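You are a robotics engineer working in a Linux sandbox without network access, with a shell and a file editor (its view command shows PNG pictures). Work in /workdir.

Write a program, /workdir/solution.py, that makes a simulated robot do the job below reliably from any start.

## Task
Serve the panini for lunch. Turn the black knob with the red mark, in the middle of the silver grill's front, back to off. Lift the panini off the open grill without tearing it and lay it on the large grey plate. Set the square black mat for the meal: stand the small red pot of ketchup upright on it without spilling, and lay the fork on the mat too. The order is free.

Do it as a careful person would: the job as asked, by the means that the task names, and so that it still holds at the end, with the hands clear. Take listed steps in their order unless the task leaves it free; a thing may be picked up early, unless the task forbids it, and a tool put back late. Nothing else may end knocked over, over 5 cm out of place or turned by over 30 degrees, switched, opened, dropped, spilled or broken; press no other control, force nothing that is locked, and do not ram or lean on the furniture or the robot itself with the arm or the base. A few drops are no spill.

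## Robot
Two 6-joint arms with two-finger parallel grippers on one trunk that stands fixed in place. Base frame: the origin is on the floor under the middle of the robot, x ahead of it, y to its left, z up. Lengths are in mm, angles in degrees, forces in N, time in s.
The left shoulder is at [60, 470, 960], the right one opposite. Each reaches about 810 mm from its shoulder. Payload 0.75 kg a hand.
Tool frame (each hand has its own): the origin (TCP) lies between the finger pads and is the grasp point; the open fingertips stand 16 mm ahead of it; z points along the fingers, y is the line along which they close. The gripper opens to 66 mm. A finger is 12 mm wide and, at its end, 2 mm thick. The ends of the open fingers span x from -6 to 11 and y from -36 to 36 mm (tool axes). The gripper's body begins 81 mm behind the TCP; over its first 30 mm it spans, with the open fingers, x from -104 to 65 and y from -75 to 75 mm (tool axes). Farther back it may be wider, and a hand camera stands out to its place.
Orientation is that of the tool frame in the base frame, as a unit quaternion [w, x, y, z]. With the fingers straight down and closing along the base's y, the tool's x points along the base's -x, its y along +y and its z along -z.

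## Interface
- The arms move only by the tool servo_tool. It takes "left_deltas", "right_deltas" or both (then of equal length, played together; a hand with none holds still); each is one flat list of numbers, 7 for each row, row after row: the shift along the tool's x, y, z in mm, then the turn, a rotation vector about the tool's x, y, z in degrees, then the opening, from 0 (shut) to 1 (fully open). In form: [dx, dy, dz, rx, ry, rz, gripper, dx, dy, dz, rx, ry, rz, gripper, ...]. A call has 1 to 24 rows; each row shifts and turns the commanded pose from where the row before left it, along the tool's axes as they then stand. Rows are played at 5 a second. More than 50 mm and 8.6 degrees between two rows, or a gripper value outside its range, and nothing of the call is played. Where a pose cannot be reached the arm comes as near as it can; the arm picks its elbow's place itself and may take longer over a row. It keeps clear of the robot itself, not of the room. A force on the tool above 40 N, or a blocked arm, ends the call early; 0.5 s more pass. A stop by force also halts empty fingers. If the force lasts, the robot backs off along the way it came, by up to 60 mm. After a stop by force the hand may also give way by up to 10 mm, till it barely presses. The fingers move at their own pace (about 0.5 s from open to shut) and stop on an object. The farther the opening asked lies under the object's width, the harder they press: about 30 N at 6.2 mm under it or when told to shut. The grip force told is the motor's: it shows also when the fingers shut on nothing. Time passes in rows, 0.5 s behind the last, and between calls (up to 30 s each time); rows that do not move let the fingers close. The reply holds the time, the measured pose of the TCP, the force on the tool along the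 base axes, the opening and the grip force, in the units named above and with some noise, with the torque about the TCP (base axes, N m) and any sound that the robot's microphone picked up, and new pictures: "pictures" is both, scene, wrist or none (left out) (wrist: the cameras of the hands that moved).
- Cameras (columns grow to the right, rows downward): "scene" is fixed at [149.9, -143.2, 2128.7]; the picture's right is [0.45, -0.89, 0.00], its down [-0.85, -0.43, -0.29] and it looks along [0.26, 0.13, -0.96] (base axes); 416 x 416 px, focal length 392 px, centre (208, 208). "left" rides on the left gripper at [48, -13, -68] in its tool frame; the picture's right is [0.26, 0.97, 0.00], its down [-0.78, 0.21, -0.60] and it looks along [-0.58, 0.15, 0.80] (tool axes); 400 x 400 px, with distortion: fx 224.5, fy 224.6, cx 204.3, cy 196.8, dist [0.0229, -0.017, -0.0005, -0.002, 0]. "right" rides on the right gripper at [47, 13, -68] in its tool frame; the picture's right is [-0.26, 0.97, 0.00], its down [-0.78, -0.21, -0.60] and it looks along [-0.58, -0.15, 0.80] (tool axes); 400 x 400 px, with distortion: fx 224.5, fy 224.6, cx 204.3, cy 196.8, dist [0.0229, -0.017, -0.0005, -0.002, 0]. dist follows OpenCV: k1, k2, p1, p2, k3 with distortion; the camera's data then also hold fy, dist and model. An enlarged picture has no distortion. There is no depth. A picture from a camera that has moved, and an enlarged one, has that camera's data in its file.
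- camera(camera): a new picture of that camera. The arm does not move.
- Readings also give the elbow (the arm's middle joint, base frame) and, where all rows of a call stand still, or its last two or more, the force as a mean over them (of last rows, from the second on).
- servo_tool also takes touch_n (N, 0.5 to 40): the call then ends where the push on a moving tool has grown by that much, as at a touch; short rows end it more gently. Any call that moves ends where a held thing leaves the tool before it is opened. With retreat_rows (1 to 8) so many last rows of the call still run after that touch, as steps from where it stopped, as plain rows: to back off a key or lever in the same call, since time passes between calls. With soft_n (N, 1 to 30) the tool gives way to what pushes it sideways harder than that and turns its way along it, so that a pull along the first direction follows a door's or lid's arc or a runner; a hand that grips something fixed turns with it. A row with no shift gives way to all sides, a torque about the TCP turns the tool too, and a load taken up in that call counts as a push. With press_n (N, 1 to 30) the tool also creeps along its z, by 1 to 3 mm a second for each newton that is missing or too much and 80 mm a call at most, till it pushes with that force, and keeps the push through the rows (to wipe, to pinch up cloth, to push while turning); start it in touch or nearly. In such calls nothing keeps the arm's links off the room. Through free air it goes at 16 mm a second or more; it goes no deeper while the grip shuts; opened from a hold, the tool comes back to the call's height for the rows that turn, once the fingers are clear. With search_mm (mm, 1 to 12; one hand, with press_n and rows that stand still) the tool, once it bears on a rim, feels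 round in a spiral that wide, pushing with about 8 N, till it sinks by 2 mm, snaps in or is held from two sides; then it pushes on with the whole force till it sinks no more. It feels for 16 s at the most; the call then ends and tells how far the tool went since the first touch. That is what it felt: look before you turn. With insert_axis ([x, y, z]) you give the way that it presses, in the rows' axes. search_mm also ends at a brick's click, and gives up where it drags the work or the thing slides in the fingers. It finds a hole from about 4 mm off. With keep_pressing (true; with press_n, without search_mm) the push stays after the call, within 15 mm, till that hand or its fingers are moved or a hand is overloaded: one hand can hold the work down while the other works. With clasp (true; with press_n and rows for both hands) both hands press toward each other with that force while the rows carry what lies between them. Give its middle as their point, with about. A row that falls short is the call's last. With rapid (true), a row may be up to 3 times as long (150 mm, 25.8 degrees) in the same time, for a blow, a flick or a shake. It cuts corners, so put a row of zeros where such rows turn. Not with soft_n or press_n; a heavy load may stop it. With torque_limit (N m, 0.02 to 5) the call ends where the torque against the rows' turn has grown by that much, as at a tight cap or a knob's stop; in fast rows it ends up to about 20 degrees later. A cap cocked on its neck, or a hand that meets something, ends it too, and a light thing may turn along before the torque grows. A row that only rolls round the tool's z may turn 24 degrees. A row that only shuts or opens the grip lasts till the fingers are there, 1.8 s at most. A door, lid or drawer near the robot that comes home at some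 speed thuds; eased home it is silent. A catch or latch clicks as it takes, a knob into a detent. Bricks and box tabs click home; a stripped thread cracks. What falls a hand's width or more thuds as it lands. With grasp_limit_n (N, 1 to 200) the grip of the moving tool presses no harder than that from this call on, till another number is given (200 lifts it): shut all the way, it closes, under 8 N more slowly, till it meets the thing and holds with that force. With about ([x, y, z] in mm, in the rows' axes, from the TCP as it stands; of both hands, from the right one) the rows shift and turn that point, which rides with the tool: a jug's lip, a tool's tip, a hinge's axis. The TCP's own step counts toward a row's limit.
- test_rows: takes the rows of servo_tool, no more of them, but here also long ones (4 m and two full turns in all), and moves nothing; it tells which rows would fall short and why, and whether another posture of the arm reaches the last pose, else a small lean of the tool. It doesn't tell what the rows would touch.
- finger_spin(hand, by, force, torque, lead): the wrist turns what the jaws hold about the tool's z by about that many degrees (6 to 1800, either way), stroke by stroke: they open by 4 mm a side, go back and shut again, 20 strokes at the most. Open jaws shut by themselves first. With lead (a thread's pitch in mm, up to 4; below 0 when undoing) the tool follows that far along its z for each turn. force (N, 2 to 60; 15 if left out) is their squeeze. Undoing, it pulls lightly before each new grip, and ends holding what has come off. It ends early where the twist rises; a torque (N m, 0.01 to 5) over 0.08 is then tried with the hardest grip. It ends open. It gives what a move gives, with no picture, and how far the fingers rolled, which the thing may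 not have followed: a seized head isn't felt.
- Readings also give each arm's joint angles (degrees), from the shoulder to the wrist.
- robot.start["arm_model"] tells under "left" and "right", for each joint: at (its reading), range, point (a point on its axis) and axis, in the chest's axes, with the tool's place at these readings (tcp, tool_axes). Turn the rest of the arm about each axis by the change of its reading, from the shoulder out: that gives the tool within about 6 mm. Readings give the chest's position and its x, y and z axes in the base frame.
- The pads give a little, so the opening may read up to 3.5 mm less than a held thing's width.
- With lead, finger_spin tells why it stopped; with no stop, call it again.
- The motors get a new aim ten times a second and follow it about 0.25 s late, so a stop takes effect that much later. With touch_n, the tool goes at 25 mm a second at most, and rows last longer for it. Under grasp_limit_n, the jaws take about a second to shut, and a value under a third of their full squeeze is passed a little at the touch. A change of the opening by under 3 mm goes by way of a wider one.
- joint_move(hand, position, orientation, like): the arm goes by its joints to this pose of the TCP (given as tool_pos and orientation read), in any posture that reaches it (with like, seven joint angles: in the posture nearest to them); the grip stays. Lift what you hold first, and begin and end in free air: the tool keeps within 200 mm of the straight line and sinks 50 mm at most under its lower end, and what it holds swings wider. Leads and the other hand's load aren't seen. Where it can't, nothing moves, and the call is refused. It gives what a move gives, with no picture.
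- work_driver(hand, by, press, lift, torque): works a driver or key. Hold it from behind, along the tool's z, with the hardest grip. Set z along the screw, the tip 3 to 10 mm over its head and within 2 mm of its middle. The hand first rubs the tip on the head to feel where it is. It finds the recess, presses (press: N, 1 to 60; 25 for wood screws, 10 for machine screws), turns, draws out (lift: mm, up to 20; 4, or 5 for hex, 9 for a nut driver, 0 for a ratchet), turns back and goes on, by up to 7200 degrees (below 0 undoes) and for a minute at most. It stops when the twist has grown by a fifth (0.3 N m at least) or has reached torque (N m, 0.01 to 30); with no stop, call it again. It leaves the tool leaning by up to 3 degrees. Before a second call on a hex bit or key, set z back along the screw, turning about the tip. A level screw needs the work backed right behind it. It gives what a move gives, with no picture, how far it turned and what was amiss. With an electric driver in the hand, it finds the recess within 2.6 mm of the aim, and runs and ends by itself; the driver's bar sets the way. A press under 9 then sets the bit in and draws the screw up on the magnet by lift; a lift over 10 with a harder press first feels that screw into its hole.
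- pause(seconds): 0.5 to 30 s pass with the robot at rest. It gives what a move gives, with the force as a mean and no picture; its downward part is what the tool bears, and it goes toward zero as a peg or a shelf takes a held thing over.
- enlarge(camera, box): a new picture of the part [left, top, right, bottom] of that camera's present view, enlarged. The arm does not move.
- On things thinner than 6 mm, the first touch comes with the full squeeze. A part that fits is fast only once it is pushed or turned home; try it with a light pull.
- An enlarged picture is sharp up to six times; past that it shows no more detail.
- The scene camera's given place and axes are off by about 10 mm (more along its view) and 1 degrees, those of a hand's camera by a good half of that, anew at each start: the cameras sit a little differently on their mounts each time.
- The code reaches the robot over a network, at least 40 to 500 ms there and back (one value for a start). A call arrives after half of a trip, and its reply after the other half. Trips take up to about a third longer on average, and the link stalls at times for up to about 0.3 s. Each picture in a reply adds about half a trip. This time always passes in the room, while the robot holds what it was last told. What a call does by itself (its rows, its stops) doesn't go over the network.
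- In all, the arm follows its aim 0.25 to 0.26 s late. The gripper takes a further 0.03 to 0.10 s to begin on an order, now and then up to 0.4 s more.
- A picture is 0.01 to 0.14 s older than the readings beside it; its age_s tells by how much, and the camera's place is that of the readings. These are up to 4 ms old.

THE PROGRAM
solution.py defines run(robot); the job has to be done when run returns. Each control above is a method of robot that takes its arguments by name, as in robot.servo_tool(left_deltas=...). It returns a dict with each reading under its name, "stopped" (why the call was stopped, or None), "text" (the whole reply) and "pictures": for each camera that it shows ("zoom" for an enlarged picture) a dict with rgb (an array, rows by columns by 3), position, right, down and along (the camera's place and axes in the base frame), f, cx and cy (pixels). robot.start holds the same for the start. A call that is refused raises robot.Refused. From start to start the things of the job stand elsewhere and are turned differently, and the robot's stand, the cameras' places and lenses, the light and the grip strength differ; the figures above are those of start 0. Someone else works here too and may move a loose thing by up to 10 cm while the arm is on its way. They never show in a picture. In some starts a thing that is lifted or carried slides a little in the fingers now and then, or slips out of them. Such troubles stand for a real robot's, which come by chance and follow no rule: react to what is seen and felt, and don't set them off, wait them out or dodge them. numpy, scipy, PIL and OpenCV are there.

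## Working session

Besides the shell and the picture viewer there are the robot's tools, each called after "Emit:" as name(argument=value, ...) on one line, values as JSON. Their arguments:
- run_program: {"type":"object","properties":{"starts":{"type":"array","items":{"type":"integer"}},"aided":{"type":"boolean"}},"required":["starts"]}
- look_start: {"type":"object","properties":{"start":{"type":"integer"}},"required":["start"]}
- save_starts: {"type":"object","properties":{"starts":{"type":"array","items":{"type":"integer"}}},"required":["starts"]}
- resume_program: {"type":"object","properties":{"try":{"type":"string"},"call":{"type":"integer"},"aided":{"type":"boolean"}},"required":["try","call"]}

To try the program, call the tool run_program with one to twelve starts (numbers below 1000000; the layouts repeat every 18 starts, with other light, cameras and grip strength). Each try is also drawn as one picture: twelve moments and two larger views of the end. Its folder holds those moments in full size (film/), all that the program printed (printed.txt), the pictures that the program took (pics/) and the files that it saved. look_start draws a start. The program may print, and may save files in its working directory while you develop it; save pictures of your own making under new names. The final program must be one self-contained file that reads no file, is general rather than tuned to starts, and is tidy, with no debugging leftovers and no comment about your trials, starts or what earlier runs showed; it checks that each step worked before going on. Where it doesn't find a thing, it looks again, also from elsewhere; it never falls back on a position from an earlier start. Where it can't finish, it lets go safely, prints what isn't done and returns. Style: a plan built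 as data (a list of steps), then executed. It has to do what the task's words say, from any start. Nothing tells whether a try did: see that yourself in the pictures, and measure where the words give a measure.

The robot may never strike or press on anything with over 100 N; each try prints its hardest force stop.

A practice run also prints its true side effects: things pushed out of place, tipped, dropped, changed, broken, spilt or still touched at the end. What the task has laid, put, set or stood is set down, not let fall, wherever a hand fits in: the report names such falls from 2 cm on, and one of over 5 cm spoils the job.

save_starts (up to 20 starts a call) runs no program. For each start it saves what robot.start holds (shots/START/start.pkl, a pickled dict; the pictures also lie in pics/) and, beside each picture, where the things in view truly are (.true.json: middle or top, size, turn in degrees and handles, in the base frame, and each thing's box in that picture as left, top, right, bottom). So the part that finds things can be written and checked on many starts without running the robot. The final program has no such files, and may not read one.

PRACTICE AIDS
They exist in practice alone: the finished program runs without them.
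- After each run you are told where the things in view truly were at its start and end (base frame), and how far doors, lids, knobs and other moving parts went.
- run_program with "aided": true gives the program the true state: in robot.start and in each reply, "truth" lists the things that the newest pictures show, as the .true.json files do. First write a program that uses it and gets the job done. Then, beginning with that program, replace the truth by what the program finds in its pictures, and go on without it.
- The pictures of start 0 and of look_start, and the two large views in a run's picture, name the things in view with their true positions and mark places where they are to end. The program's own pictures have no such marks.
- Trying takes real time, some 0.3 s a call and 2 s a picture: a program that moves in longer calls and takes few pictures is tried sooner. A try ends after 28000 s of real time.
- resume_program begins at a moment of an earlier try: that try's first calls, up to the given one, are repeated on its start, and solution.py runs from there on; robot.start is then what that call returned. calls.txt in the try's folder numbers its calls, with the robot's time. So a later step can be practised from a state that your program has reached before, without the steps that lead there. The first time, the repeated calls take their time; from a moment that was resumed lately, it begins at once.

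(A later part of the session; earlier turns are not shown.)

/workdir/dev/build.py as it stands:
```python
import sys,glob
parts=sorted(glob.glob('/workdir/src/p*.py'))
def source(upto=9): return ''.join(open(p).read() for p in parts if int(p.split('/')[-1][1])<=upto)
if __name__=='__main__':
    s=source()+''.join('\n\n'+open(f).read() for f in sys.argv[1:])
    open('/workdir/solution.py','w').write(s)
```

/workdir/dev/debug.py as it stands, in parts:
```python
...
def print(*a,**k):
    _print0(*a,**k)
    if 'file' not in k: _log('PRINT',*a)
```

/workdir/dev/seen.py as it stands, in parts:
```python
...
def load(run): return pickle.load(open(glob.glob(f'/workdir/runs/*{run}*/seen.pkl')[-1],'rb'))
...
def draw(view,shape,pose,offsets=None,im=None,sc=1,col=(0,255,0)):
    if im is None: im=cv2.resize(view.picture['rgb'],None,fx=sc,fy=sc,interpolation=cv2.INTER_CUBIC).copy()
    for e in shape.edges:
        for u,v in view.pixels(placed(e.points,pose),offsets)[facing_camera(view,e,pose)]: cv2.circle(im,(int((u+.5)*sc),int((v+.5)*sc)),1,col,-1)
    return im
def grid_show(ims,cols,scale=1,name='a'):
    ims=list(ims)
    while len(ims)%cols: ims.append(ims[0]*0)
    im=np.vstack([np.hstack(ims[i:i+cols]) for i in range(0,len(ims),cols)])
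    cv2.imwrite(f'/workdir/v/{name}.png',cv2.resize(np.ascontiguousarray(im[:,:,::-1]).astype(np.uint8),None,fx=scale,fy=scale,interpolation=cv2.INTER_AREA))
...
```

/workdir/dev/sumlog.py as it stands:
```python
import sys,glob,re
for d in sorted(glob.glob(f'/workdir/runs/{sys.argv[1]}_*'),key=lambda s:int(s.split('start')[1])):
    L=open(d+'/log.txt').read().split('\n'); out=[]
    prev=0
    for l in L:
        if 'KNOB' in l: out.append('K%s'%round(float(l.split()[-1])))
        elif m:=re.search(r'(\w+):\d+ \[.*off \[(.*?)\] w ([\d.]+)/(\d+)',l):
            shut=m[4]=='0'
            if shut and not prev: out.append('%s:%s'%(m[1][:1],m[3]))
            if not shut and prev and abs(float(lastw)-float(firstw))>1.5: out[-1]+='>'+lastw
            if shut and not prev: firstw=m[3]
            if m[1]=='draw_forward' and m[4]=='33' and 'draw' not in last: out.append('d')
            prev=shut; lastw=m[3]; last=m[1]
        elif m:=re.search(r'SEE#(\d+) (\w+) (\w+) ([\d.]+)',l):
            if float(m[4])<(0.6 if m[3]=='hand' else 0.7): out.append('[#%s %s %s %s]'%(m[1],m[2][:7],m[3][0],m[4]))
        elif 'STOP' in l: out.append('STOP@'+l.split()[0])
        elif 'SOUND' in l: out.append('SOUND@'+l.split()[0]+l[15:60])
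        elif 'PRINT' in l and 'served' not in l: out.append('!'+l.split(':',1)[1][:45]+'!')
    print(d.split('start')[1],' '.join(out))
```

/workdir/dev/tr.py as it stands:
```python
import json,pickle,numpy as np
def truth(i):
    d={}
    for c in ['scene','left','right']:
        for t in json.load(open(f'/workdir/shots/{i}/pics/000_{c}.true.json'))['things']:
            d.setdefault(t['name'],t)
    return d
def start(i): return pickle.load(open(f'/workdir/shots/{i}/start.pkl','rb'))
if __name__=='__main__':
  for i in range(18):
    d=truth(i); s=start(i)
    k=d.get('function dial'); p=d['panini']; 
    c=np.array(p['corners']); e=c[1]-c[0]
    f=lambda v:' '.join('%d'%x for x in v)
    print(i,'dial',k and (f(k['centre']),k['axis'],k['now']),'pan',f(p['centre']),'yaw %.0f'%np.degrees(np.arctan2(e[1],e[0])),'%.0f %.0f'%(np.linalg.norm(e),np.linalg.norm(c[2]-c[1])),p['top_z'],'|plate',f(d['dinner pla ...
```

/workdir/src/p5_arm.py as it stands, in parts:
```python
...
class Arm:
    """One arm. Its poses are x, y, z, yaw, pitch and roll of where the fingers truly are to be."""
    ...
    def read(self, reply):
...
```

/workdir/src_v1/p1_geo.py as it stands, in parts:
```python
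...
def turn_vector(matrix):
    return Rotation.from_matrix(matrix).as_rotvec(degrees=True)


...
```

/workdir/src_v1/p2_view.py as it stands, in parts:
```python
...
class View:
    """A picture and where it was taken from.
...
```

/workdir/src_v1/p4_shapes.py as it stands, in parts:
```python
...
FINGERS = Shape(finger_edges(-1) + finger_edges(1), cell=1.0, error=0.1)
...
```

Emit:
run_program(starts=[43,44,45,46,47,48,49,50,51,52,53,57])

```text
start 43: the program ran to its end; ended at 224 s after 171 calls; force stops 0; side effects: none; picture: runs/022_start43/film.png
truly, at the start (base frame, mm): function dial middle [622.0, -299.0, 957.0], turned to 80.5 degrees (shut 0.0, open 80.0); panini middle [718.0, -368.0, 1024.0]; dinner plate middle [375.0, -228.0, 922.0], turned -1.0 degrees; ramekin middle [300.0, 90.0, 933.0], turned -2.0 degrees; table mat top [560.0, 180.0, 916.0], turned -90.0 degrees; fork middle [512.0, 461.0, 921.0], turned 126.0 degrees; plastic board middle [500.0, 700.0, 915.0], turned 0.0 degrees; heat dial middle [622.0, -370.0, 956.0], turned to 216.0 degrees (shut 0.0, open 216.0)
truly, at the end (base frame, mm): function dial middle [622.0, -299.0, 957.0], turned to -4.3 degrees (shut 0.0, open 80.0); panini middle [341.0, -248.0, 940.0]; dinner plate middle [375.0, -228.0, 922.0], turned -1.0 degrees; ramekin middle [600.0, 229.0, 939.0], turned 0.0 degrees; table mat top [560.0, 180.0, 916.0], turned -90.0 degrees; fork middle [489.0, 189.0, 927.0], turned 90.0 degrees; plastic board middle [500.0, 700.0, 915.0], turned 0.0 degrees
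truly, parts that move: function dial turns from 0 (shut) to 80 (open) degrees: 80.5 at the start, -4.5 to 80.5 on the way, -4.3 at the end; heat dial turns from 0 (shut) to 216 (open) degrees: 216 at the start, 216 to 216 on the way, 216 at the end; upper grill plate turns from 0 (shut) to 21 (open) degrees: 3.7 at the start, 2.9 to 3.7 on the way, 2.9 at the end; kettle switch turns from 0 (shut) to 14 (open) degrees: 0 at the start, 0 to 0 on the way, 0 at the end; grill lid turns from 0 (shut) to 90 (open) degrees: 90 at the start, 90 to 90 on the way, 90 at the end; drip drawer slides from 0 (shut) to 95 (open) mm: 0 at the start, 0 to 0 on the way, 0 at the end; top right drawer unit drawer slides from 0 (shut) to 475 (open) mm: 0 at the start, 0 to 0 on the way, 0 at the end; microwave power dial turns from 0 (shut) to 180 (open) degrees: 180 at the start, 180 to 180 on the way, 180 at the end
The panini is served.

start 44: the program ran to its end; ended at 203 s after 164 calls; force stops 0; side effects: none; picture: runs/022_start44/film.png
truly, at the start (base frame, mm): function dial middle [622.0, -299.0, 957.0], turned to 80.5 degrees (shut 0.0, open 80.0); panini middle [718.0, -368.0, 1024.0]; dinner plate middle [400.0, -247.0, 922.0], turned 21.0 degrees; ramekin middle [301.0, 88.0, 933.0], turned 6.0 degrees; table mat top [584.0, 133.0, 916.0], turned -2.0 degrees; fork middle [420.0, 410.0, 921.0], turned 33.0 degrees; plastic board middle [500.0, 700.0, 915.0], turned 0.0 degrees
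truly, at the end (base frame, mm): function dial middle [622.0, -299.0, 957.0], turned to -4.2 degrees (shut 0.0, open 80.0); panini middle [368.0, -258.0, 940.0]; dinner plate middle [400.0, -247.0, 922.0], turned 21.0 degrees; ramekin middle [533.0, 100.0, 939.0], turned 15.0 degrees; table mat top [584.0, 134.0, 916.0], turned -2.0 degrees; fork middle [589.0, 211.0, 927.0], turned -2.0 degrees; plastic board middle [500.0, 700.0, 915.0], turned 0.0 degrees
truly, parts that move: function dial turns from 0 (shut) to 80 (open) degrees: 80.5 at the start, -4.4 to 80.5 on the way, -4.2 at the end; heat dial turns from 0 (shut) to 216 (open) degrees: 216 at the start, 216 to 216 on the way, 216 at the end; drip drawer slides from 0 (shut) to 95 (open) mm: 0 at the start, 0 to 0 on the way, 0 at the end; upper grill plate turns from 0 (shut) to 21 (open) degrees: 3.7 at the start, 2.9 to 3.7 on the way, 2.9 at the end; grill lid turns from 0 (shut) to 90 (open) degrees: 90 at the start, 90 to 90 on the way, 90 at the end; top right drawer unit drawer slides from 0 (shut) to 475 (open) mm: 0 at the start, 0 to 0 on the way, 0 at the end; middle cabinet drawer slides from 0 (shut) to 475 (open) mm: 0 at the start, 0 to 0 on the way, 0 at the end; kettle switch turns from 0 (shut) to 14 (open) degrees: 0 at the start, 0 to 0 on the way, 0 at the end
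The panini is served.

start 45: the program ran to its end; ended at 268 s after 167 calls; force stops 0; side effects: none; picture: runs/022_start45/film.png
truly, at the start (base frame, mm): function dial middle [622.0, -248.0, 957.0], turned to 80.5 degrees (shut 0.0, open 80.0); panini middle [718.0, -318.0, 1024.0]; dinner plate middle [421.0, -127.0, 922.0], turned -51.0 degrees; ramekin middle [306.0, 208.0, 933.0], turned -134.0 degrees; table mat top [560.0, 230.0, 916.0], turned -90.0 degrees; fork middle [520.0, 511.0, 921.0], turned -134.0 degrees; heat dial middle [622.0, -320.0, 956.0], turned to 216.0 degrees (shut 0.0, open 216.0); table mat middle [560.0, 230.0, 913.0], turned -90.0 degrees; top right drawer unit drawer middle [492.0, -490.0, 778.0], slid to 0.0 (shut 0.0, open 475.0)
truly, at the end (base frame, mm): function dial middle [622.0, -248.0, 957.0], turned to -4.1 degrees (shut 0.0, open 80.0); panini middle [422.0, -124.0, 936.0]; dinner plate middle [421.0, -127.0, 922.0], turned -51.0 degrees; ramekin middle [518.0, 191.0, 939.0], turned -135.0 degrees; table mat top [560.0, 232.0, 916.0], turned -90.0 degrees; fork middle [566.0, 315.0, 927.0], turned 180.0 degrees; plastic board middle [500.0, 750.0, 915.0], turned 0.0 degrees
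truly, parts that move: function dial turns from 0 (shut) to 80 (open) degrees: 80.5 at the start, -4.3 to 80.5 on the way, -4.1 at the end; heat dial turns from 0 (shut) to 216 (open) degrees: 216 at the start, 216 to 216 on the way, 216 at the end; top right drawer unit drawer slides from 0 (shut) to 475 (open) mm: 0 at the start, 0 to 0 on the way, 0 at the end; drip drawer slides from 0 (shut) to 95 (open) mm: 0 at the start, 0 to 0 on the way, 0 at the end; upper grill plate turns from 0 (shut) to 21 (open) degrees: 3.7 at the start, 2.8 to 3.7 on the way, 2.8 at the end; grill lid turns from 0 (shut) to 90 (open) degrees: 90 at the start, 90 to 90 on the way, 90 at the end; middle cabinet drawer slides from 0 (shut) to 475 (open) mm: 0 at the start, 0 to 0 on the way, 0 at the end; kettle switch turns from 0 (shut) to 14 (open) degrees: 0 at the start, 0 to 0 on the way, 0 at the end
The panini is served.

start 46: the program ran to its end; ended at 204 s after 164 calls; force stops 0; side effects: none; picture: runs/022_start46/film.png
truly, at the start (base frame, mm): function dial middle [622.0, -298.0, 957.0], turned to 80.5 degrees (shut 0.0, open 80.0); panini middle [718.0, -368.0, 1024.0]; dinner plate middle [412.0, -220.0, 922.0], turned 77.0 degrees; ramekin middle [319.0, 94.0, 933.0], turned 25.0 degrees; table mat top [580.0, 132.0, 916.0], turned 3.0 degrees; fork middle [381.0, 466.0, 921.0], turned -147.0 degrees; plastic board middle [500.0, 700.0, 915.0], turned 0.0 degrees; heat dial middle [622.0, -370.0, 956.0], turned to 216.0 degrees (shut 0.0, open 216.0)
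truly, at the end (base frame, mm): function dial middle [622.0, -298.0, 957.0], turned to -4.4 degrees (shut 0.0, open 80.0); panini middle [416.0, -222.0, 936.0]; dinner plate middle [412.0, -220.0, 922.0], turned 77.0 degrees; ramekin middle [527.0, 80.0, 939.0], turned 33.0 degrees; table mat top [580.0, 132.0, 916.0], turned 3.0 degrees; fork middle [584.0, 202.0, 927.0], turned -178.0 degrees; plastic board middle [500.0, 700.0, 915.0], turned 0.0 degrees
truly, parts that move: function dial turns from 0 (shut) to 80 (open) degrees: 80.5 at the start, -4.5 to 80.5 on the way, -4.4 at the end; heat dial turns from 0 (shut) to 216 (open) degrees: 216 at the start, 216 to 216 on the way, 216 at the end; upper grill plate turns from 0 (shut) to 21 (open) degrees: 3.7 at the start, 2.9 to 3.7 on the way, 2.9 at the end; grill lid turns from 0 (shut) to 90 (open) degrees: 90 at the start, 90 to 90 on the way, 90 at the end; kettle switch turns from 0 (shut) to 14 (open) degrees: 0 at the start, 0 to 0 on the way, 0 at the end; drip drawer slides from 0 (shut) to 95 (open) mm: 0 at the start, 0 to 0 on the way, 0 at the end; microwave power dial turns from 0 (shut) to 180 (open) degrees: 180 at the start, 180 to 180 on the way, 180 at the end; microwave timer dial turns from 0 (shut) to 300 (open) degrees: 0 at the start, 0 to 0 on the way, 0 at the end
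The panini is served.

start 47: the program ran to its end; ended at 215 s after 171 calls; force stops 0; side effects: none; picture: runs/022_start47/film.png
truly, at the start (base frame, mm): function dial middle [672.0, -248.0, 957.0], turned to 80.5 degrees (shut 0.0, open 80.0); panini middle [768.0, -318.0, 1024.0]; dinner plate middle [470.0, -93.0, 922.0], turned -80.0 degrees; ramekin middle [364.0, 202.0, 933.0], turned -77.0 degrees; table mat top [610.0, 230.0, 916.0], turned -90.0 degrees; fork middle [574.0, 527.0, 921.0], turned -135.0 degrees; plastic board middle [550.0, 750.0, 915.0], turned 0.0 degrees; heat dial middle [672.0, -320.0, 956.0], turned to 216.0 degrees (shut 0.0, open 216.0); top right drawer unit drawer middle [542.0, -490.0, 778.0], slid to 0.0 (shut 0.0, open 475.0)
truly, at the end (base frame, mm): function dial middle [672.0, -248.0, 957.0], turned to -4.7 degrees (shut 0.0, open 80.0); panini middle [442.0, -95.0, 940.0]; dinner plate middle [470.0, -93.0, 922.0], turned -80.0 degrees; ramekin middle [586.0, 169.0, 939.0], turned -81.0 degrees; table mat top [609.0, 230.0, 916.0], turned -90.0 degrees; fork middle [629.0, 306.0, 927.0], turned -180.0 degrees
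truly, parts that move: function dial turns from 0 (shut) to 80 (open) degrees: 80.5 at the start, -4.9 to 80.5 on the way, -4.7 at the end; heat dial turns from 0 (shut) to 216 (open) degrees: 216 at the start, 216 to 216 on the way, 216 at the end; top right drawer unit drawer slides from 0 (shut) to 475 (open) mm: 0 at the start, 0 to 0 on the way, 0 at the end; drip drawer slides from 0 (shut) to 95 (open) mm: 0 at the start, 0 to 0 on the way, 0 at the end; upper grill plate turns from 0 (shut) to 21 (open) degrees: 3.7 at the start, 2.8 to 3.7 on the way, 2.8 at the end; grill lid turns from 0 (shut) to 90 (open) degrees: 90 at the start, 90 to 90 on the way, 90 at the end; kettle switch turns from 0 (shut) to 14 (open) degrees: 0 at the start, 0 to 0 on the way, 0 at the end; microwave power dial turns from 0 (shut) to 180 (open) degrees: 180 at the start, 180 to 180 on the way, 180 at the end
The panini is served.

start 48: the program ran to its end; ended at 207 s after 164 calls; force stops 0; side effects: none; picture: runs/022_start48/film.png
truly, at the start (base frame, mm): function dial middle [622.0, -299.0, 957.0], turned to 80.5 degrees (shut 0.0, open 80.0); panini middle [718.0, -368.0, 1024.0]; dinner plate middle [423.0, -255.0, 922.0], turned 155.0 degrees; ramekin middle [320.0, 194.0, 933.0], turned 149.0 degrees; table mat top [560.0, 180.0, 916.0], turned -90.0 degrees; fork middle [496.0, 391.0, 921.0], turned -174.0 degrees; plastic board middle [500.0, 700.0, 915.0], turned 0.0 degrees
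truly, at the end (base frame, mm): function dial middle [622.0, -299.0, 957.0], turned to -5.0 degrees (shut 0.0, open 80.0); panini middle [385.0, -253.0, 941.0]; dinner plate middle [423.0, -255.0, 922.0], turned 155.0 degrees; ramekin middle [536.0, 144.0, 939.0], turned 152.0 degrees; table mat top [560.0, 180.0, 916.0], turned -90.0 degrees; fork middle [562.0, 266.0, 927.0], turned 180.0 degrees; plastic board middle [500.0, 700.0, 915.0], turned 0.0 degrees
truly, parts that move: function dial turns from 0 (shut) to 80 (open) degrees: 80.5 at the start, -5.1 to 80.5 on the way, -5 at the end; heat dial turns from 0 (shut) to 216 (open) degrees: 216 at the start, 216 to 216 on the way, 216 at the end; drip drawer slides from 0 (shut) to 95 (open) mm: 0 at the start, 0 to 0 on the way, 0 at the end; upper grill plate turns from 0 (shut) to 21 (open) degrees: 3.7 at the start, 2.9 to 3.7 on the way, 2.9 at the end; grill lid turns from 0 (shut) to 90 (open) degrees: 90 at the start, 90 to 90 on the way, 90 at the end; top right drawer unit drawer slides from 0 (shut) to 475 (open) mm: 0 at the start, 0 to 0 on the way, 0 at the end; middle cabinet drawer slides from 0 (shut) to 475 (open) mm: 0 at the start, 0 to 0 on the way, 0 at the end; kettle switch turns from 0 (shut) to 14 (open) degrees: 0 at the start, 0 to 0 on the way, 0 at the end
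The panini is served.

start 49: the program ran to its end; ended at 221 s after 164 calls; force stops 0; side effects: none; picture: runs/022_start49/film.png
truly, at the start (base frame, mm): function dial middle [622.0, -249.0, 957.0], turned to 80.5 degrees (shut 0.0, open 80.0); panini middle [718.0, -318.0, 1024.0]; dinner plate middle [440.0, -110.0, 922.0], turned 71.0 degrees; ramekin middle [307.0, 135.0, 933.0], turned -150.0 degrees; table mat top [560.0, 230.0, 916.0], turned -90.0 degrees; fork middle [410.0, 520.0, 921.0], turned -126.0 degrees; plastic board middle [500.0, 750.0, 915.0], turned 0.0 degrees
truly, at the end (base frame, mm): function dial middle [622.0, -249.0, 957.0], turned to -6.2 degrees (shut 0.0, open 80.0); panini middle [443.0, -107.0, 936.0]; dinner plate middle [440.0, -110.0, 922.0], turned 71.0 degrees; ramekin middle [522.0, 196.0, 939.0], turned -147.0 degrees; table mat top [560.0, 233.0, 916.0], turned -90.0 degrees; fork middle [564.0, 322.0, 927.0], turned -180.0 degrees; plastic board middle [500.0, 750.0, 915.0], turned 0.0 degrees
truly, parts that move: function dial turns from 0 (shut) to 80 (open) degrees: 80.5 at the start, -6.4 to 80.5 on the way, -6.2 at the end; heat dial turns from 0 (shut) to 216 (open) degrees: 216 at the start, 216 to 216 on the way, 216 at the end; upper grill plate turns from 0 (shut) to 21 (open) degrees: 3.7 at the start, 2.9 to 3.7 on the way, 2.9 at the end; top right drawer unit drawer slides from 0 (shut) to 475 (open) mm: 0 at the start, 0 to 0 on the way, 0 at the end; grill lid turns from 0 (shut) to 90 (open) degrees: 90 at the start, 90 to 90 on the way, 90 at the end; kettle switch turns from 0 (shut) to 14 (open) degrees: 0 at the start, 0 to 0 on the way, 0 at the end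; drip drawer slides from 0 (shut) to 95 (open) mm: 0 at the start, 0 to 0 on the way, 0 at the end; microwave power dial turns from 0 (shut) to 180 (open) degrees: 180 at the start, 180 to 180 on the way, 180 at the end
The panini is served.

start 50: the program ran to its end; ended at 208 s after 171 calls; force stops 0; side effects: none; picture: runs/022_start50/film.png
truly, at the start (base frame, mm): function dial middle [622.0, -298.0, 957.0], turned to 80.5 degrees (shut 0.0, open 80.0); panini middle [718.0, -368.0, 1024.0]; dinner plate middle [414.0, -164.0, 922.0], turned 5.0 degrees; ramekin middle [348.0, 179.0, 933.0], turned 39.0 degrees; table mat top [577.0, 168.0, 916.0], turned -93.0 degrees; fork middle [465.0, 427.0, 921.0], turned -36.0 degrees; plastic board middle [500.0, 700.0, 915.0], turned 0.0 degrees; heat dial middle [622.0, -370.0, 956.0], turned to 216.0 degrees (shut 0.0, open 216.0); top right drawer unit drawer middle [492.0, -540.0, 778.0], slid to 0.0 (shut 0.0, open 475.0); left cabinet drawer middle [492.0, 605.0, 778.0], slid to 0.0 (shut 0.0, open 475.0)
truly, at the end (base frame, mm): function dial middle [622.0, -298.0, 957.0], turned to -5.9 degrees (shut 0.0, open 80.0); panini middle [416.0, -165.0, 936.0]; dinner plate middle [414.0, -164.0, 922.0], turned 5.0 degrees; ramekin middle [532.0, 135.0, 939.0], turned 43.0 degrees; table mat top [577.0, 168.0, 916.0], turned -93.0 degrees; fork middle [582.0, 252.0, 927.0], turned -4.0 degrees; plastic board middle [500.0, 700.0, 915.0], turned 0.0 degrees
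truly, parts that move: function dial turns from 0 (shut) to 80 (open) degrees: 80.5 at the start, -6 to 80.5 on the way, -5.9 at the end; heat dial turns from 0 (shut) to 216 (open) degrees: 216 at the start, 216 to 216 on the way, 216 at the end; top right drawer unit drawer slides from 0 (shut) to 475 (open) mm: 0 at the start, 0 to 0 on the way, 0 at the end; left cabinet drawer slides from 0 (shut) to 475 (open) mm: 0 at the start, 0 to 0 on the way, 0 at the end; drip drawer slides from 0 (shut) to 95 (open) mm: 0 at the start, 0 to 0 on the way, 0 at the end; upper grill plate turns from 0 (shut) to 21 (open) degrees: 3.7 at the start, 2.9 to 3.7 on the way, 2.9 at the end; grill lid turns from 0 (shut) to 90 (open) degrees: 90 at the start, 90 to 90 on the way, 90 at the end; middle cabinet drawer slides from 0 (shut) to 475 (open) mm: 0 at the start, 0 to 0 on the way, 0 at the end
The panini is served.

start 51: the program ran to its end; ended at 266 s after 167 calls; force stops 0; side effects: none; picture: runs/022_start51/film.png
truly, at the start (base frame, mm): function dial middle [672.0, -449.0, 957.0], turned to 80.5 degrees (shut 0.0, open 80.0); panini middle [768.0, -518.0, 1024.0]; dinner plate middle [475.0, -406.0, 922.0], turned 32.0 degrees; ramekin middle [369.0, -130.0, 933.0], turned -144.0 degrees; table mat top [626.0, -10.0, 916.0], turned 6.0 degrees; fork middle [423.0, 286.0, 921.0], turned -143.0 degrees; plastic board middle [550.0, 550.0, 915.0], turned 0.0 degrees
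truly, at the end (base frame, mm): panini middle [445.0, -395.0, 940.0]; dinner plate middle [474.0, -406.0, 922.0], turned 33.0 degrees; ramekin middle [579.0, -71.0, 939.0], turned -142.0 degrees; table mat top [625.0, -5.0, 916.0], turned 6.0 degrees; fork middle [599.0, 85.0, 927.0], turned -176.0 degrees
truly, parts that move: function dial turns from 0 (shut) to 80 (open) degrees: 80.5 at the start, -7.3 to 80.5 on the way, -7.2 at the end; heat dial turns from 0 (shut) to 216 (open) degrees: 216 at the start, 216 to 216 on the way, 216 at the end; drip drawer slides from 0 (shut) to 95 (open) mm: 0 at the start, 0 to 0 on the way, 0 at the end; upper grill plate turns from 0 (shut) to 21 (open) degrees: 3.7 at the start, 2.8 to 3.7 on the way, 2.8 at the end; kettle switch turns from 0 (shut) to 14 (open) degrees: 0 at the start, 0 to 0 on the way, 0 at the end; grill lid turns from 0 (shut) to 90 (open) degrees: 90 at the start, 90 to 90 on the way, 90 at the end; microwave power dial turns from 0 (shut) to 180 (open) degrees: 180 at the start, 180 to 180 on the way, 180 at the end; microwave timer dial turns from 0 (shut) to 300 (open) degrees: 0 at the start, 0 to 0 on the way, 0 at the end
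The panini is served.

start 52: the program ran to its end; ended at 244 s after 164 calls; force stops 0; side effects: none; picture: runs/022_start52/film.png
truly, at the start (base frame, mm): function dial middle [622.0, -299.0, 957.0], turned to 80.5 degrees (shut 0.0, open 80.0); panini middle [718.0, -368.0, 1024.0]; dinner plate middle [418.0, -143.0, 922.0], turned -95.0 degrees; ramekin middle [335.0, 216.0, 933.0], turned 56.0 degrees; table mat top [560.0, 180.0, 916.0], turned -90.0 degrees; fork middle [496.0, 460.0, 921.0], turned -93.0 degrees; plastic board middle [500.0, 700.0, 915.0], turned 0.0 degrees
truly, at the end (base frame, mm): function dial middle [622.0, -299.0, 957.0], turned to -0.3 degrees (shut 0.0, open 80.0); panini middle [427.0, -151.0, 936.0]; dinner plate middle [418.0, -143.0, 922.0], turned -95.0 degrees; ramekin middle [580.0, 210.0, 939.0], turned 55.0 degrees; table mat top [560.0, 180.0, 916.0], turned -90.0 degrees; fork middle [469.0, 202.0, 927.0], turned -90.0 degrees; plastic board middle [500.0, 700.0, 915.0], turned 0.0 degrees
truly, parts that move: function dial turns from 0 (shut) to 80 (open) degrees: 80.5 at the start, -4.2 to 80.5 on the way, -0.3 at the end; heat dial turns from 0 (shut) to 216 (open) degrees: 216 at the start, 216 to 216 on the way, 216 at the end; drip drawer slides from 0 (shut) to 95 (open) mm: 0 at the start, 0 to 0 on the way, 0 at the end; upper grill plate turns from 0 (shut) to 21 (open) degrees: 3.7 at the start, 2.8 to 3.7 on the way, 2.8 at the end; grill lid turns from 0 (shut) to 90 (open) degrees: 90 at the start, 90 to 90 on the way, 90 at the end; top right drawer unit drawer slides from 0 (shut) to 475 (open) mm: 0 at the start, 0 to 0 on the way, 0 at the end; middle cabinet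 drawer slides from 0 (shut) to 475 (open) mm: 0 at the start, 0 to 0 on the way, 0 at the end; second right drawer unit drawer slides from 0 (shut) to 475 (open) mm: 0 at the start, 0 to 0 on the way, 0 at the end
The panini is served.

start 53: the program ran to its end; ended at 213 s after 164 calls; force stops 0; side effects: none; picture: runs/022_start53/film.png
truly, at the start (base frame, mm): function dial middle [622.0, -349.0, 957.0], turned to 80.5 degrees (shut 0.0, open 80.0); panini middle [718.0, -418.0, 1024.0]; dinner plate middle [400.0, -248.0, 922.0], turned 135.0 degrees; ramekin middle [336.0, 125.0, 933.0], turned 120.0 degrees; table mat top [572.0, 139.0, 916.0], turned 89.0 degrees; fork middle [500.0, 344.0, 921.0], turned 164.0 degrees; plastic board middle [500.0, 650.0, 915.0], turned 0.0 degrees
truly, at the end (base frame, mm): function dial middle [622.0, -349.0, 957.0], turned to -5.7 degrees (shut 0.0, open 80.0); panini middle [356.0, -246.0, 942.0]; dinner plate middle [400.0, -248.0, 922.0], turned 135.0 degrees; ramekin middle [530.0, 99.0, 939.0], turned 122.0 degrees; table mat top [572.0, 139.0, 916.0], turned 89.0 degrees; fork middle [570.0, 221.0, 927.0], turned 179.0 degrees
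truly, parts that move: function dial turns from 0 (shut) to 80 (open) degrees: 80.5 at the start, -5.8 to 80.5 on the way, -5.7 at the end; heat dial turns from 0 (shut) to 216 (open) degrees: 216 at the start, 216 to 216 on the way, 216 at the end; upper grill plate turns from 0 (shut) to 21 (open) degrees: 3.7 at the start, 2.9 to 3.7 on the way, 2.9 at the end; grill lid turns from 0 (shut) to 90 (open) degrees: 90 at the start, 90 to 90 on the way, 90 at the end; top right drawer unit drawer slides from 0 (shut) to 475 (open) mm: 0 at the start, 0 to 0 on the way, 0 at the end; middle cabinet drawer slides from 0 (shut) to 475 (open) mm: 0 at the start, 0 to 0 on the way, 0 at the end; microwave power dial turns from 0 (shut) to 180 (open) degrees: 180 at the start, 180 to 180 on the way, 180 at the end; microwave timer dial turns from 0 (shut) to 300 (open) degrees: 0 at the start, 0 to 0 on the way, 0 at the end
The panini is served.

start 57: the program ran to its end; ended at 800 s after 620 calls; force stops 0; side effects: none; picture: runs/022_start57/film.png
truly, at the start (base frame, mm): function dial middle [622.0, -298.0, 957.0], turned to 80.5 degrees (shut 0.0, open 80.0); panini middle [718.0, -368.0, 1024.0]; dinner plate middle [394.0, -169.0, 922.0], turned 84.0 degrees; ramekin middle [320.0, 214.0, 933.0], turned -1.0 degrees; table mat top [586.0, 177.0, 916.0], turned 4.0 degrees; fork middle [500.0, 475.0, 921.0], turned 37.0 degrees; plastic board middle [500.0, 700.0, 915.0], turned 0.0 degrees; heat dial middle [622.0, -370.0, 956.0], turned to 216.0 degrees (shut 0.0, open 216.0); top right drawer unit drawer middle [492.0, -540.0, 778.0], slid to 0.0 (shut 0.0, open 475.0); left cabinet drawer middle [492.0, 605.0, 778.0], slid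 to 0.0 (shut 0.0, open 475.0)
truly, at the end (base frame, mm): function dial middle [622.0, -298.0, 957.0], turned to -0.1 degrees (shut 0.0, open 80.0); panini middle [681.0, -336.0, 1024.0]; dinner plate middle [394.0, -169.0, 922.0], turned 84.0 degrees; ramekin middle [568.0, 137.0, 939.0], turned 7.0 degrees; table mat top [586.0, 177.0, 916.0], turned 4.0 degrees; fork middle [596.0, 254.0, 927.0], turned 5.0 degrees; plastic board middle [500.0, 700.0, 915.0], turned 0.0 degrees
truly, parts that move: function dial turns from 0 (shut) to 80 (open) degrees: 80.5 at the start, -4.3 to 80.5 on the way, -0.1 at the end; heat dial turns from 0 (shut) to 216 (open) degrees: 216 at the start, 216 to 216 on the way, 216 at the end; top right drawer unit drawer slides from 0 (shut) to 475 (open) mm: 0 at the start, 0 to 0 on the way, 0 at the end; left cabinet drawer slides from 0 (shut) to 475 (open) mm: 0 at the start, 0 to 0 on the way, 0 at the end; drip drawer slides from 0 (shut) to 95 (open) mm: 0 at the start, 0 to 0 on the way, 0 at the end; upper grill plate turns from 0 (shut) to 21 (open) degrees: 3.7 at the start, -2.4 to 3.7 on the way, -2.4 at the end; grill lid turns from 0 (shut) to 90 (open) degrees: 90 at the start, 90 to 90 on the way, 90 at the end; middle cabinet drawer slides from 0 (shut) to 475 (open) mm: 0 at the start, 0 to 0 on the way, 0 at the end
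lay the panini on the plate: the panini does not come to the grill's edge
lay the panini on the plate: the panini does not come to the grill's edge
lay the panini on the plate: the panini does not come to the grill's edge
lay the panini on the plate: the panini does not come to the grill's edge
lay the panini on the plate: the panini does not come to the grill's edge
lay the panini on the plate: the panini does not come to the grill's edge
Not done: lay the panini on the plate
```

```bash
cd /workdir; python dev/sumlog.py 022 | cut -c1-330; grep -E "draw_forward|PANINI hand|GRILL_FRONT" runs/022_start57/log.txt | sed -n 5,48p | sed -E 's/ +/ /g; s/from \[[^]]*\]//' | cut -c1-130
```

```text
43 K80 t:36.0 K40 t:8.8 K0 d d [#23 GRILL_F h 0.56] s:33.9 [#27 PANINI s 0.62] p:7.2 [#39 PANINI s 0.60] p:6.0 [#50 PANINI s 0.60]
44 K81 t:35.7 K40 t:8.8 K0 d s:33.6>30.2 p:7.3 p:6.0
45 [#1 PANINI s 0.54] [#2 PANINI s 0.62] [#5 POT s 0.18] K79 t:35.7 K42 t:8.1 K2 [#12 PANINI s 0.56] [#15 POT s 0.17] d s:34.2>31.1 [#26 PANINI s 0.62] [#30 POT s 0.18] p:6.6 [#38 PANINI s 0.62] [#42 POT s 0.18] [#44 POT h 0.08] [#45 POT h 0.10] p:4.8 [#52 PANINI s 0.62]
46 K80 t:36.1 K40 t:8.5 K0 d s:34.5>30.0 p:6.7 p:6.2
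47 K80 t:35.9 K44 t:8.7 K1 d d s:34.1>32.0 [#27 PANINI s 0.52] p:7.1 [#39 PANINI s 0.56] p:6.2 [#50 PANINI s 0.56]
48 K79 t:35.9 K40 t:7.9 K-1 d s:33.6>30.6 p:7.0 p:5.8
49 K80 t:35.8 K39 t:8.3 K-4 d s:33.1>28.6 [#25 PANINI s 0.58] p:7.0 [#37 PANINI s 0.58] p:6.0 [#48 PANINI s 0.58]
50 K79 t:35.9 K40 t:8.4 K-2 d d s:32.4>30.4 p:7.2 p:4.4
51 K80 t:36.0 K40 t:8.4 K-2 d s:34.0>31.0 [#25 PANINI s 0.62] p:6.6 [#37 PANINI s 0.62] p:5.9 [#49 PANINI s 0.62]
52 K81 t:36.1 K40 t:8.7 K1 d s:33.6>31.0 p:6.0 p:5.8
53 K75 t:36.7 K44 t:7.6 K-3 d s:33.7>31.4 p:7.3 p:4.4
57 K80 t:35.6 K40 t:10.9 STOP@35>0.2 K79 t:35.6 K42 STOP@53 t:0.1 K78 t:35.7 K41 K41 t:0.0 K79 t:35.7 K41 t:0.0 K79 t:36.0 K41 STOP@126 t:0.0 K79 K79 t:35.8 K41 t:0.0 K79 t:35.8 K40 t:0.3 K79 t:35.7 K40 d d d d d ! the panini does not come to the grill's edge! d d d d d ! the panini does not come to the grill's edge! d d d d d !
 41 52.3 SEE#10 GRILL_FRONT hand 0.87 [ 756.7 -328.8 1003.9 -5.2]  offs [ 0.7 0.6 -1.2 -4.8 2.1 -0. ] 0.1s
 50 67.7 SEE#11 GRILL_FRONT hand 0.85 [ 757.3 -331.3 1004. -5.7]  offs [ 0.6 0.6 -1.3 -5. 2.2 0.5] 0.1s
 59 83.0 SEE#12 GRILL_FRONT hand 0.83 [ 757. -333.2 1004. -6.1]  offs [ 0.6 0.7 -1.5 -5.2 2.6 0.8] 0.1s
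 68 98.8 SEE#13 GRILL_FRONT hand 0.86 [ 757.2 -335.5 1003.9 -6.5]  offs [ 0.6 0.8 -1.6 -5.4 2.7 1.4] 0.2s
 83 113.4 SEE#19 GRILL_FRONT hand 0.84 [ 745.8 -334.2 1003.7 -6. ]  offs [ 0. 0.4 -1.3 -4.6 1.2 0.2] 0.1s
 86 116.3 SEE#20 GRILL_FRONT hand 0.80 [ 760.9 -344.8 1004.2 -7.4]  offs [-0.3 0.5 -1.2 -4.3 1.5 -0.1] 0.1s
 89 119.1 SEE#21 GRILL_FRONT hand 0.83 [ 760. -338.5 1004.2 -5.9]  offs [-0.3 0.7 -1.4 -4.5 2. -0.3] 0.1s
 97 132.7 SEE#22 GRILL_FRONT hand 0.89 [ 759.9 -341.8 1003.9 -6.5]  offs [-0.4 0.8 -1.6 -4.7 2.3 0.2] 0.1s
106 148.1 SEE#23 GRILL_FRONT hand 0.88 [ 760.1 -345.5 1004. -7.1]  offs [-0.4 0.9 -1.8 -5. 2.7 0.8] 0.1s
114 162.3 SEE#24 GRILL_FRONT hand 0.86 [ 760.8 -342.2 1004.1 -6.4]  offs [-0.3 0.8 -1.6 -5.1 2.4 0.5] 0.1s
123 177.9 SEE#25 GRILL_FRONT hand 0.86 [ 760.3 -345.3 1003.9 -7.1]  offs [-0.4 0.9 -1.8 -5.3 2.7 1.1] 0.1s
132 192.7 SEE#26 GRILL_FRONT hand 0.86 [ 760.3 -349.2 1004. -7.9]  offs [-0.4 1. -2. -5.4 3.1 1.7] 0.1s
147 207.7 SEE#32 GRILL_FRONT hand 0.73 [ 746.9 -346.9 1003.7 -7.3]  offs [-1. 0.7 -1.7 -4.6 1.5 0.6] 0.2s
150 210.5 SEE#33 GRILL_FRONT hand 0.77 [ 763.8 -359.3 1004.2 -8.9]  offs [-1.3 0.7 -1.6 -4.2 1.8 0.1] 0.1s
153 213.2 SEE#34 GRILL_FRONT hand 0.86 [ 762.5 -355.3 1004.1 -8. ]  offs [-1.4 1. -1.9 -4.4 2.6 0.2] 0.1s
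162 228.9 SEE#35 GRILL_FRONT hand 0.84 [ 762.8 -358.5 1003.9 -8.4]  offs [-1.4 1.1 -2.1 -4.8 3. 0.7] 0.1s
170 243.0 SEE#36 GRILL_FRONT hand 0.91 [ 763.2 -360.9 1004. -8.8]  offs [-1.5 1.2 -2.3 -5.1 3.4 1.3] 0.1s
179 258.6 SEE#37 GRILL_FRONT hand 0.83 [ 763.4 -363. 1004. -9.1]  offs [-1.4 1.3 -2.4 -5.4 3.6 1.7] 0.1s
187 272.1 SEE#38 GRILL_FRONT hand 0.88 [ 763.1 -364.6 1004.1 -9.5]  offs [-1.4 1.3 -2.5 -5.7 3.8 2.2] 0.2s
196 287.5 SEE#39 GRILL_FRONT hand 0.86 [ 763.3 -367.7 1004. -10.1]  offs [-1.4 1.4 -2.7 -6.1 4.1 3. ] 0.1s
214 305.7 SEE#46 GRILL_FRONT hand 0.72 [ 757.2 -365.2 1003.9 -8.9]  offs [-1.6 1.2 -2.7 -6.4 1.8 1.7] 0.1s
214 305.7 SEE#47 PANINI hand 0.92 [ 712. -429.2 1002.1 -58.4]  offs [-1.6 1.2 -2.7 -6.4 1.8 1.7] 0.1s
215 308.1 r draw_forward:876 [ 678. -429. 1089. 4. 42. 0.] off [-2.1 -2.2 1.8] w 33.3/33 g 0.0 F [-11. -1. -1.] 
216 309.6 r draw_forward:877 [ 700. -427. 1049. 4. 42. 0.] off [-0.7 -3.1 7.1] w 33.3/33 g 0.0 F [-18. -2. -1.] 
217 313.0 r draw_forward:878 [ 636. -417. 1049. 4. 42. 0.] off [-0.7 -2.4 -1.8] w 33.3/33 g 0.1 F [18. 1. 2.] 
218 314.2 r draw_forward:879 [ 636. -417. 1089. 4. 42. 0.] off [-0.7 -1.2 0.8] w 33.3/33 g 0.0 F [ 1. 1. -8.] 
221 316.9 SEE#48 GRILL_FRONT hand 0.84 [ 763.5 -366.5 1004.1 -8.9]  offs [-1.7 1.1 -2.4 -6.3 0.9 1.7] 0.1s
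221 316.9 SEE#49 PANINI hand 0.90 [ 686.6 -436.4 1003.5 -86.1]  offs [-1.7 1.1 -2.4 -6.3 0.9 1.7] 0.1s
222 319.1 r draw_forward:876 [ 652. -436. 1089. 3. 42. 0.] off [-3.2 -3.2 0.4] w 33.3/33 g 0.2 F [0. 0. 7.] 
223 320.8 r draw_forward:877 [ 675. -435. 1049. 3. 42. 0.] off [ 0.1 -3.6 9.5] w 33.3/33 g 0.1 F [-10. -1. 2.] 
224 322.7 r draw_forward:878 [ 640. -429. 1049. 3. 42. 0.] off [-1.2 -0.5 -2.3] w 33.3/33 g 0.0 F [20. 1. 2.] 
225 323.9 r draw_forward:879 [ 640. -429. 1089. 3. 42. 0.] off [-1. -0.6 0.5] w 33.3/33 g 0.0 F [ 2. -1. -8.] 
228 326.6 SEE#50 GRILL_FRONT hand 0.88 [ 767.2 -366.1 1004.3 -9. ]  offs [-1.7 1. -2.1 -6.3 0.3 1.7] 0.2s
228 326.6 SEE#51 PANINI hand 0.92 [ 699.6 -436.6 1004. -87.3]  offs [-1.7 1. -2.1 -6.3 0.3 1.7] 0.2s
229 328.9 r draw_forward:876 [ 666. -436. 1087. 3. 42. 0.] off [-1.4 -1.2 0.8] w 33.1/33 g 0.1 F [1. 0. 6.] 
230 330.5 r draw_forward:877 [ 688. -435. 1047. 3. 42. 0.] off [-0.7 -2.6 11. ] w 33.1/33 g 0.1 F [-17. -1. 3.] 
231 332.8 r draw_forward:878 [ 644. -428. 1047. 3. 42. 0.] off [-1.3 -4. 6.4] w 33.3/33 g 0.1 F [17. 1. 5.] 
232 334.0 r draw_forward:879 [ 644. -428. 1087. 3. 42. 0.] off [-0.4 -1. 0.5] w 33.4/33 g 0.0 F [ 2. 1. -8.] 
235 336.4 SEE#52 GRILL_FRONT hand 0.86 [ 769.2 -366.1 1004.3 -9. ]  offs [-1.7 1. -1.9 -6.2 -0.2 1.7] 0.2s
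235 336.4 SEE#53 PANINI hand 0.92 [ 689.8 -436.1 1004. -96.5]  offs [-1.7 1. -1.9 -6.2 -0.2 1.7] 0.2s
236 338.6 r draw_forward:876 [ 656. -435. 1085. 3. 42. 0.] off [-3. -2. 1.5] w 33.2/33 g 0.1 F [1. 0. 6.] 
237 340.2 r draw_forward:877 [ 678. -434. 1045. 3. 42. 0.] off [-1.1 -2. 11.8] w 33.0/33 g 0.0 F [-16. -1. 2.] 
238 342.2 r draw_forward:878 [ 646. -429. 1045. 3. 42. 0.] off [-0.9 -3.1 9.7] w 33.1/33 g 0.1 F [18. -1. 6.] 
239 343.3 r draw_forward:879 [ 646. -429. 1085. 3. 42. 0.] off [-0.7 -0.3 0.6] w 33.1/33 g 0.0 F [ 1. 1. -8.] 
```

```bash
cd /workdir && cat > dev/mounts.py <<'E'
import sys; runs=sys.argv[1]; sys.argv=['x']; __name__='m'
exec(open('/workdir/dev/seen.py').read())
from tr import start
class R: start=start(0)
A={s:Arm(R,s) for s in('left','right')}
ims=[]
for d in sorted(glob.glob(f'/workdir/runs/{runs}_*')):
    S=[e for e in pickle.load(open(d+'/seen.pkl','rb')) if 'shoulder' in e['cl']]
    out=[d[-2:]]
    for side in('right','left'):
        E=[e for e in S if (e['cl']['shoulder'][1]>0)==(side=='left')]; p0,a0=A[side].drawn_mount
        for e in (E[2],E[-1]): out+= [e['cl']['mount_place']-p0,turn_vector(e['cl']['mount_axes']@a0.T)]
        if side=='right': out+=['|']
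        if side=='right' and d[-2:] in('57','52','42','46'):
            e=E[2]; v=View(e['picture'],lambda _:(e['cl']['mount_place'],e['cl']['mount_axes']),np.zeros(6),np.eye(6))
            ims.append(draw(v,FINGERS,np.zeros(6),sc=2)[200:600])
    print(*out)
grid_show(ims,2)
E
python dev/mounts.py '02[12]'; sed -n 9,36p runs/022_start57/log.txt | sed -E 's/ +/ /g; s/from \[[^]]*\]//' | cut -c1-130
```

```text
36 [ 0.9 -4.8  2.8] [-1.   0.1 -0.1] [ 1.  -4.8  2.6] [-1.   0.1 -0.1] | [-4.1  5.4  5.5] [0.8 0.  0.3] [-4.1  5.4  5.5] [0.8 0.  0.3]
37 [ 0.9 -4.7 -6.5] [-1.1 -0.1  0.1] [ 0.9 -4.9 -6.5] [-1.2 -0.1  0. ] | [ 10.7  -2.5 -12. ] [0.5 0.2 0.6] [ 10.7  -2.5 -12. ] [0.5 0.2 0.6]
38 [ 0.9 -1.  -2.7] [-1.4 -0.2 -0.5] [ 0.9 -1.2 -2.9] [-1.5 -0.2 -0.5] | [-2.   6.6 -2.7] [ 0.5 -0.   0.8] [-1.9  6.6 -2.7] [ 0.5 -0.   0.8]
40 [-1.6 -2.2 -9.8] [-1.1  0.3  0.1] [-1.5 -2.3 -9.9] [-1.1  0.3  0.1] | [ 4.9  3.9 -7. ] [0.6 0.2 0.5] [ 4.9  3.8 -7. ] [0.5 0.2 0.5]
41 [-1.1 -0.7 -4.1] [-1.4  0.1 -0.1] [-1.  -0.8 -4.1] [-1.4  0.1 -0.1] | [ 6.   4.9 -6. ] [ 0.5  0.6 -0. ] [ 5.9  4.9 -5.9] [ 0.5  0.6 -0. ]
42 [ 5.6 -6.7 -0.9] [-0.6  0.5 -0.2] [ 5.7 -6.5 -1.1] [-0.5  0.5 -0.2] | [-1.6  2.   1.3] [1.2 0.3 0.4] [-1.6  2.1  1.3] [1.2 0.3 0.4]
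43 [ 3.8 -6.1 -0.2] [-0.   0.2 -0.8] [ 3.8 -6.1 -0.2] [-0.   0.2 -0.8] | [  6.   -0.  -11.3] [1.  0.4 0.2] [  6.   -0.  -11.3] [1.  0.4 0.2]
44 [ 6.3  5.5 -3.5] [-1.2 -0.  -0.4] [ 6.4  5.5 -3.8] [-1.2  0.  -0.4] | [  5.7   0.  -16.4] [ 0.9 -0.4  0.1] [  5.8  -0.  -16.3] [ 0.9 -0.5  0. ]
45 [  5.    0.9 -12.7] [-0.9 -0.6 -0.1] [  5.1   0.9 -12.6] [-1.  -0.6 -0.1] | [3.6 8.3 0.1] [ 0.6  0.5 -0.7] [3.7 8.3 0.1] [ 0.6  0.5 -0.7]
46 [-0.7 -8.3 -4.6] [-0.5  0.1 -0.7] [-0.5 -8.1 -5. ] [-0.4  0.1 -0.7] | [-3.5  2.1  0.3] [ 1.5 -0.1  0. ] [-3.6  2.1  0.3] [ 1.5 -0.1  0. ]
47 [-0.3 -1.  -2.9] [-1.3  0.1  0.1] [-0.2 -1.1 -2.9] [-1.4  0.1  0. ] | [ 0.8  4.2 -7.4] [1.1 0.2 0.6] [ 0.8  4.3 -7.4] [1.1 0.2 0.6]
48 [-1.6 -1.5  1.7] [-1.2  0.1 -0.9] [-1.5 -1.5  1.5] [-1.3  0.1 -0.9] | [-2.5  5.4  6.7] [0.5 0.2 1. ] [-2.6  5.4  6.7] [0.5 0.3 1. ]
49 [ 3.7 -0.5 -0.5] [-1.8 -0.3  0.2] [ 3.6 -0.5 -0.6] [-1.8 -0.2  0.2] | [ 3.6  2.6 -2.6] [0.8 0.  0.6] [ 3.6  2.7 -2.7] [0.8 0.  0.7]
50 [  6.8  -0.1 -10.7] [-0.5 -0.2 -0.6] [  6.7  -0.3 -10.5] [-0.7 -0.1 -0.6] | [1.1 2.1 2.5] [1.  0.  0.7] [1.1 2.1 2.6] [1.  0.  0.6]
51 [ 2.1 -1.5 -6.7] [-0.2  0.2 -0.8] [ 2.2 -1.6 -6.6] [-0.3  0.1 -0.7] | [-0.   2.4 -0.7] [1.2 0.2 0.9] [-0.   2.4 -0.7] [1.2 0.1 0.9]
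52 [ 4.1  2.9 -4.2] [-0.9 -0.2 -0.2] [ 4.1  2.3 -4.4] [-1.1 -0.1 -0.4] | [-5.8 -0.2  9.3] [ 1.  -0.4  0.8] [-5.8 -0.1  9.2] [ 1.  -0.3  0.8]
53 [-5.9 -4.7 -4.8] [-0.4 -0.1 -0.5] [-6.5 -4.6 -1.5] [-1.  -0.4 -0.4] | [  1.9  -0.2 -10.3] [ 0.9 -0.1  0.1] [  1.9  -0.1 -10.2] [ 0.8 -0.1  0.2]
57 [ 6.4 -1.4  0.5] [-0.6  0.6 -0.4] [ 6.5 -1.4  0.3] [-0.5  0.6 -0.4] | [-4.5 -0.8  3.1] [1.9 0.  0.5] [-4.5 -0.8  3. ] [1.9 0.  0.6]
 13 14.0 r turn_knob_off:836 [ 534. -343. 1176. 15. 60. 0.] off [-1. 1.4 1. ] w 65.9/66 g 0.0 F [-14. -4. -10.] 
 16 15.8 SEE#6 GRILL_FRONT hand 0.81 [ 748.2 -309.5 1004.2 -5.4]  offs [ 0.9 -0.1 0.5 -3.1 -1.1 0.4] 0.2s
 17 18.1 r turn_knob_off:838 [ 502. -285. 1046. -5. 48. 0.] off [-2.2 -0.6 -0. ] w 65.9/66 g 0.1 F [ 1. -0. 6.] 
 19 19.1 SEE#7 GRILL_FRONT hand 0.78 [ 757.7 -327.1 1003.8 -7. ]  offs [ 0.9 0.1 -0.3 -4. 0.2 0.1] 0.5s
 20 20.9 r read_knob:815 [ 573. -304. 1000. -7. 48. 0.] off [-1.4 -2. 1.7] w 65.9/66 g 0.0 F [-13. -5. -1.] 
 22 22.0 SEE#8 GRILL_FRONT hand 0.84 [ 756. -326.1 1004.1 -5. ]  offs [ 0.7 0.5 -0.9 -4.3 1.5 -0.4] 0.2s
 22 22.0 KNOB 79.8
 23 23.7 r turn_knob_off:846 [ 581. -308. 973. -14. 47. -15.] off [-1.5 0.8 2.3] w 63.0/62 g 0.1 F [-14. -7. -1.] 
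 24 25.2 r turn_knob_off:847 [ 616. -311. 967. -14. 47. -15.] off [-0.9 -0.1 2.1] w 61.9/62 g 0.1 F [-13. -5. 0.] 
 25 27.2 r turn_knob_off:848 [ 616. -311. 967. -14. 47. -15.] off [-0.1 1.5 2.2] w 35.6/0 g 13.5 F [3. 3. 5.] 
 26 30.6 r turn_knob_off:851 [ 616. -307. 964. -39. 31. -64.] off [-0.8 3. 7.9] w 35.6/0 g 13.2 F [-18. -9. 4.] 
 27 31.8 r turn_knob_off:852 [ 616. -307. 964. -39. 31. -64.] off [-1. 3.3 2. ] w 55.7/56 g 0.1 F [-15. -10. 0.] 
 28 32.9 r turn_knob_off:853 [ 592. -288. 982. -39. 31. -64.] off [-1.2 -0.3 -2.3] w 55.7/56 g 0.1 F [18. 11. -4.] 
 29 36.1 r read_knob:815 [ 571. -309. 1000. -5. 48. 0.] off [-1. -0.2 -1.5] w 63.7/66 g 0.1 F [16. 8. -0.] 
 31 37.4 SEE#9 GRILL_FRONT hand 0.85 [ 756.8 -325. 1003.8 -4.5]  offs [ 0.8 0.5 -1. -4.6 1.6 -0.5] 0.1s
 31 37.4 KNOB 40.5
 32 40.4 r turn_knob_off:846 [ 581. -315. 971. 25. 37. 53.] off [-0.9 -0.4 -0.3] w 46.5/46 g 0.0 F [0. 1. 4.] 
 33 41.7 r turn_knob_off:847 [ 616. -318. 965. 25. 37. 53.] off [-1.2 -1.2 1.6] w 46.5/46 g 0.0 F [-14. -1. 1.] 
 34 44.3 r turn_knob_off:848 [ 616. -318. 965. 25. 37. 53.] off [ 2.5 -0.7 7.2] w 10.9/0 g 12.5 F [-1. -2. 6.] 
 35 45.8 STOP stopped in row 5 (right hand): the held thing left the tool; the commanded pose is now the measured one
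 35 45.8 r turn_knob_off:851 [ 616. -312. 967. -11. 48. -10.] off [ 4.2 -11. 10.2] w 0.2/0 g 20.4 F [7. 1. 4.] stopped in row 5 (r
 36 46.8 r turn_knob_off:852 [ 621. -323. 977. 20. 39. 45.] off [ 1.5 -2.7 -0.4] w 20.2/20 g 0.1 F [11. -0. 0.] 
 37 47.9 r turn_knob_off:853 [ 595. -333. 999. 20. 39. 45.] off [-2.1 -3.9 -0.9] w 20.2/20 g 0.1 F [16. 4. -4.] 
 38 50.4 r read_knob:815 [ 572. -310. 1000. -4. 48. -0.] off [-1.3 -3.2 3.5] w 66.1/66 g 0.1 F [-13. -7. -2.] 
 41 52.3 SEE#10 GRILL_FRONT hand 0.87 [ 756.7 -328.8 1003.9 -5.2]  offs [ 0.7 0.6 -1.2 -4.8 2.1 -0. ] 0.1s
 41 52.3 KNOB 78.8
 42 54.2 r turn_knob_off:846 [ 582. -310. 973. -15. 47. -16.] off [-0.2 0. 1.1] w 64.8/62 g 0.1 F [-14. -7. -1.] 
 43 55.6 r turn_knob_off:847 [ 617. -313. 967. -15. 47. -16.] off [-1.1 -0. 1.1] w 62.0/62 g 0.0 F [-17. -7. -2.] 
```

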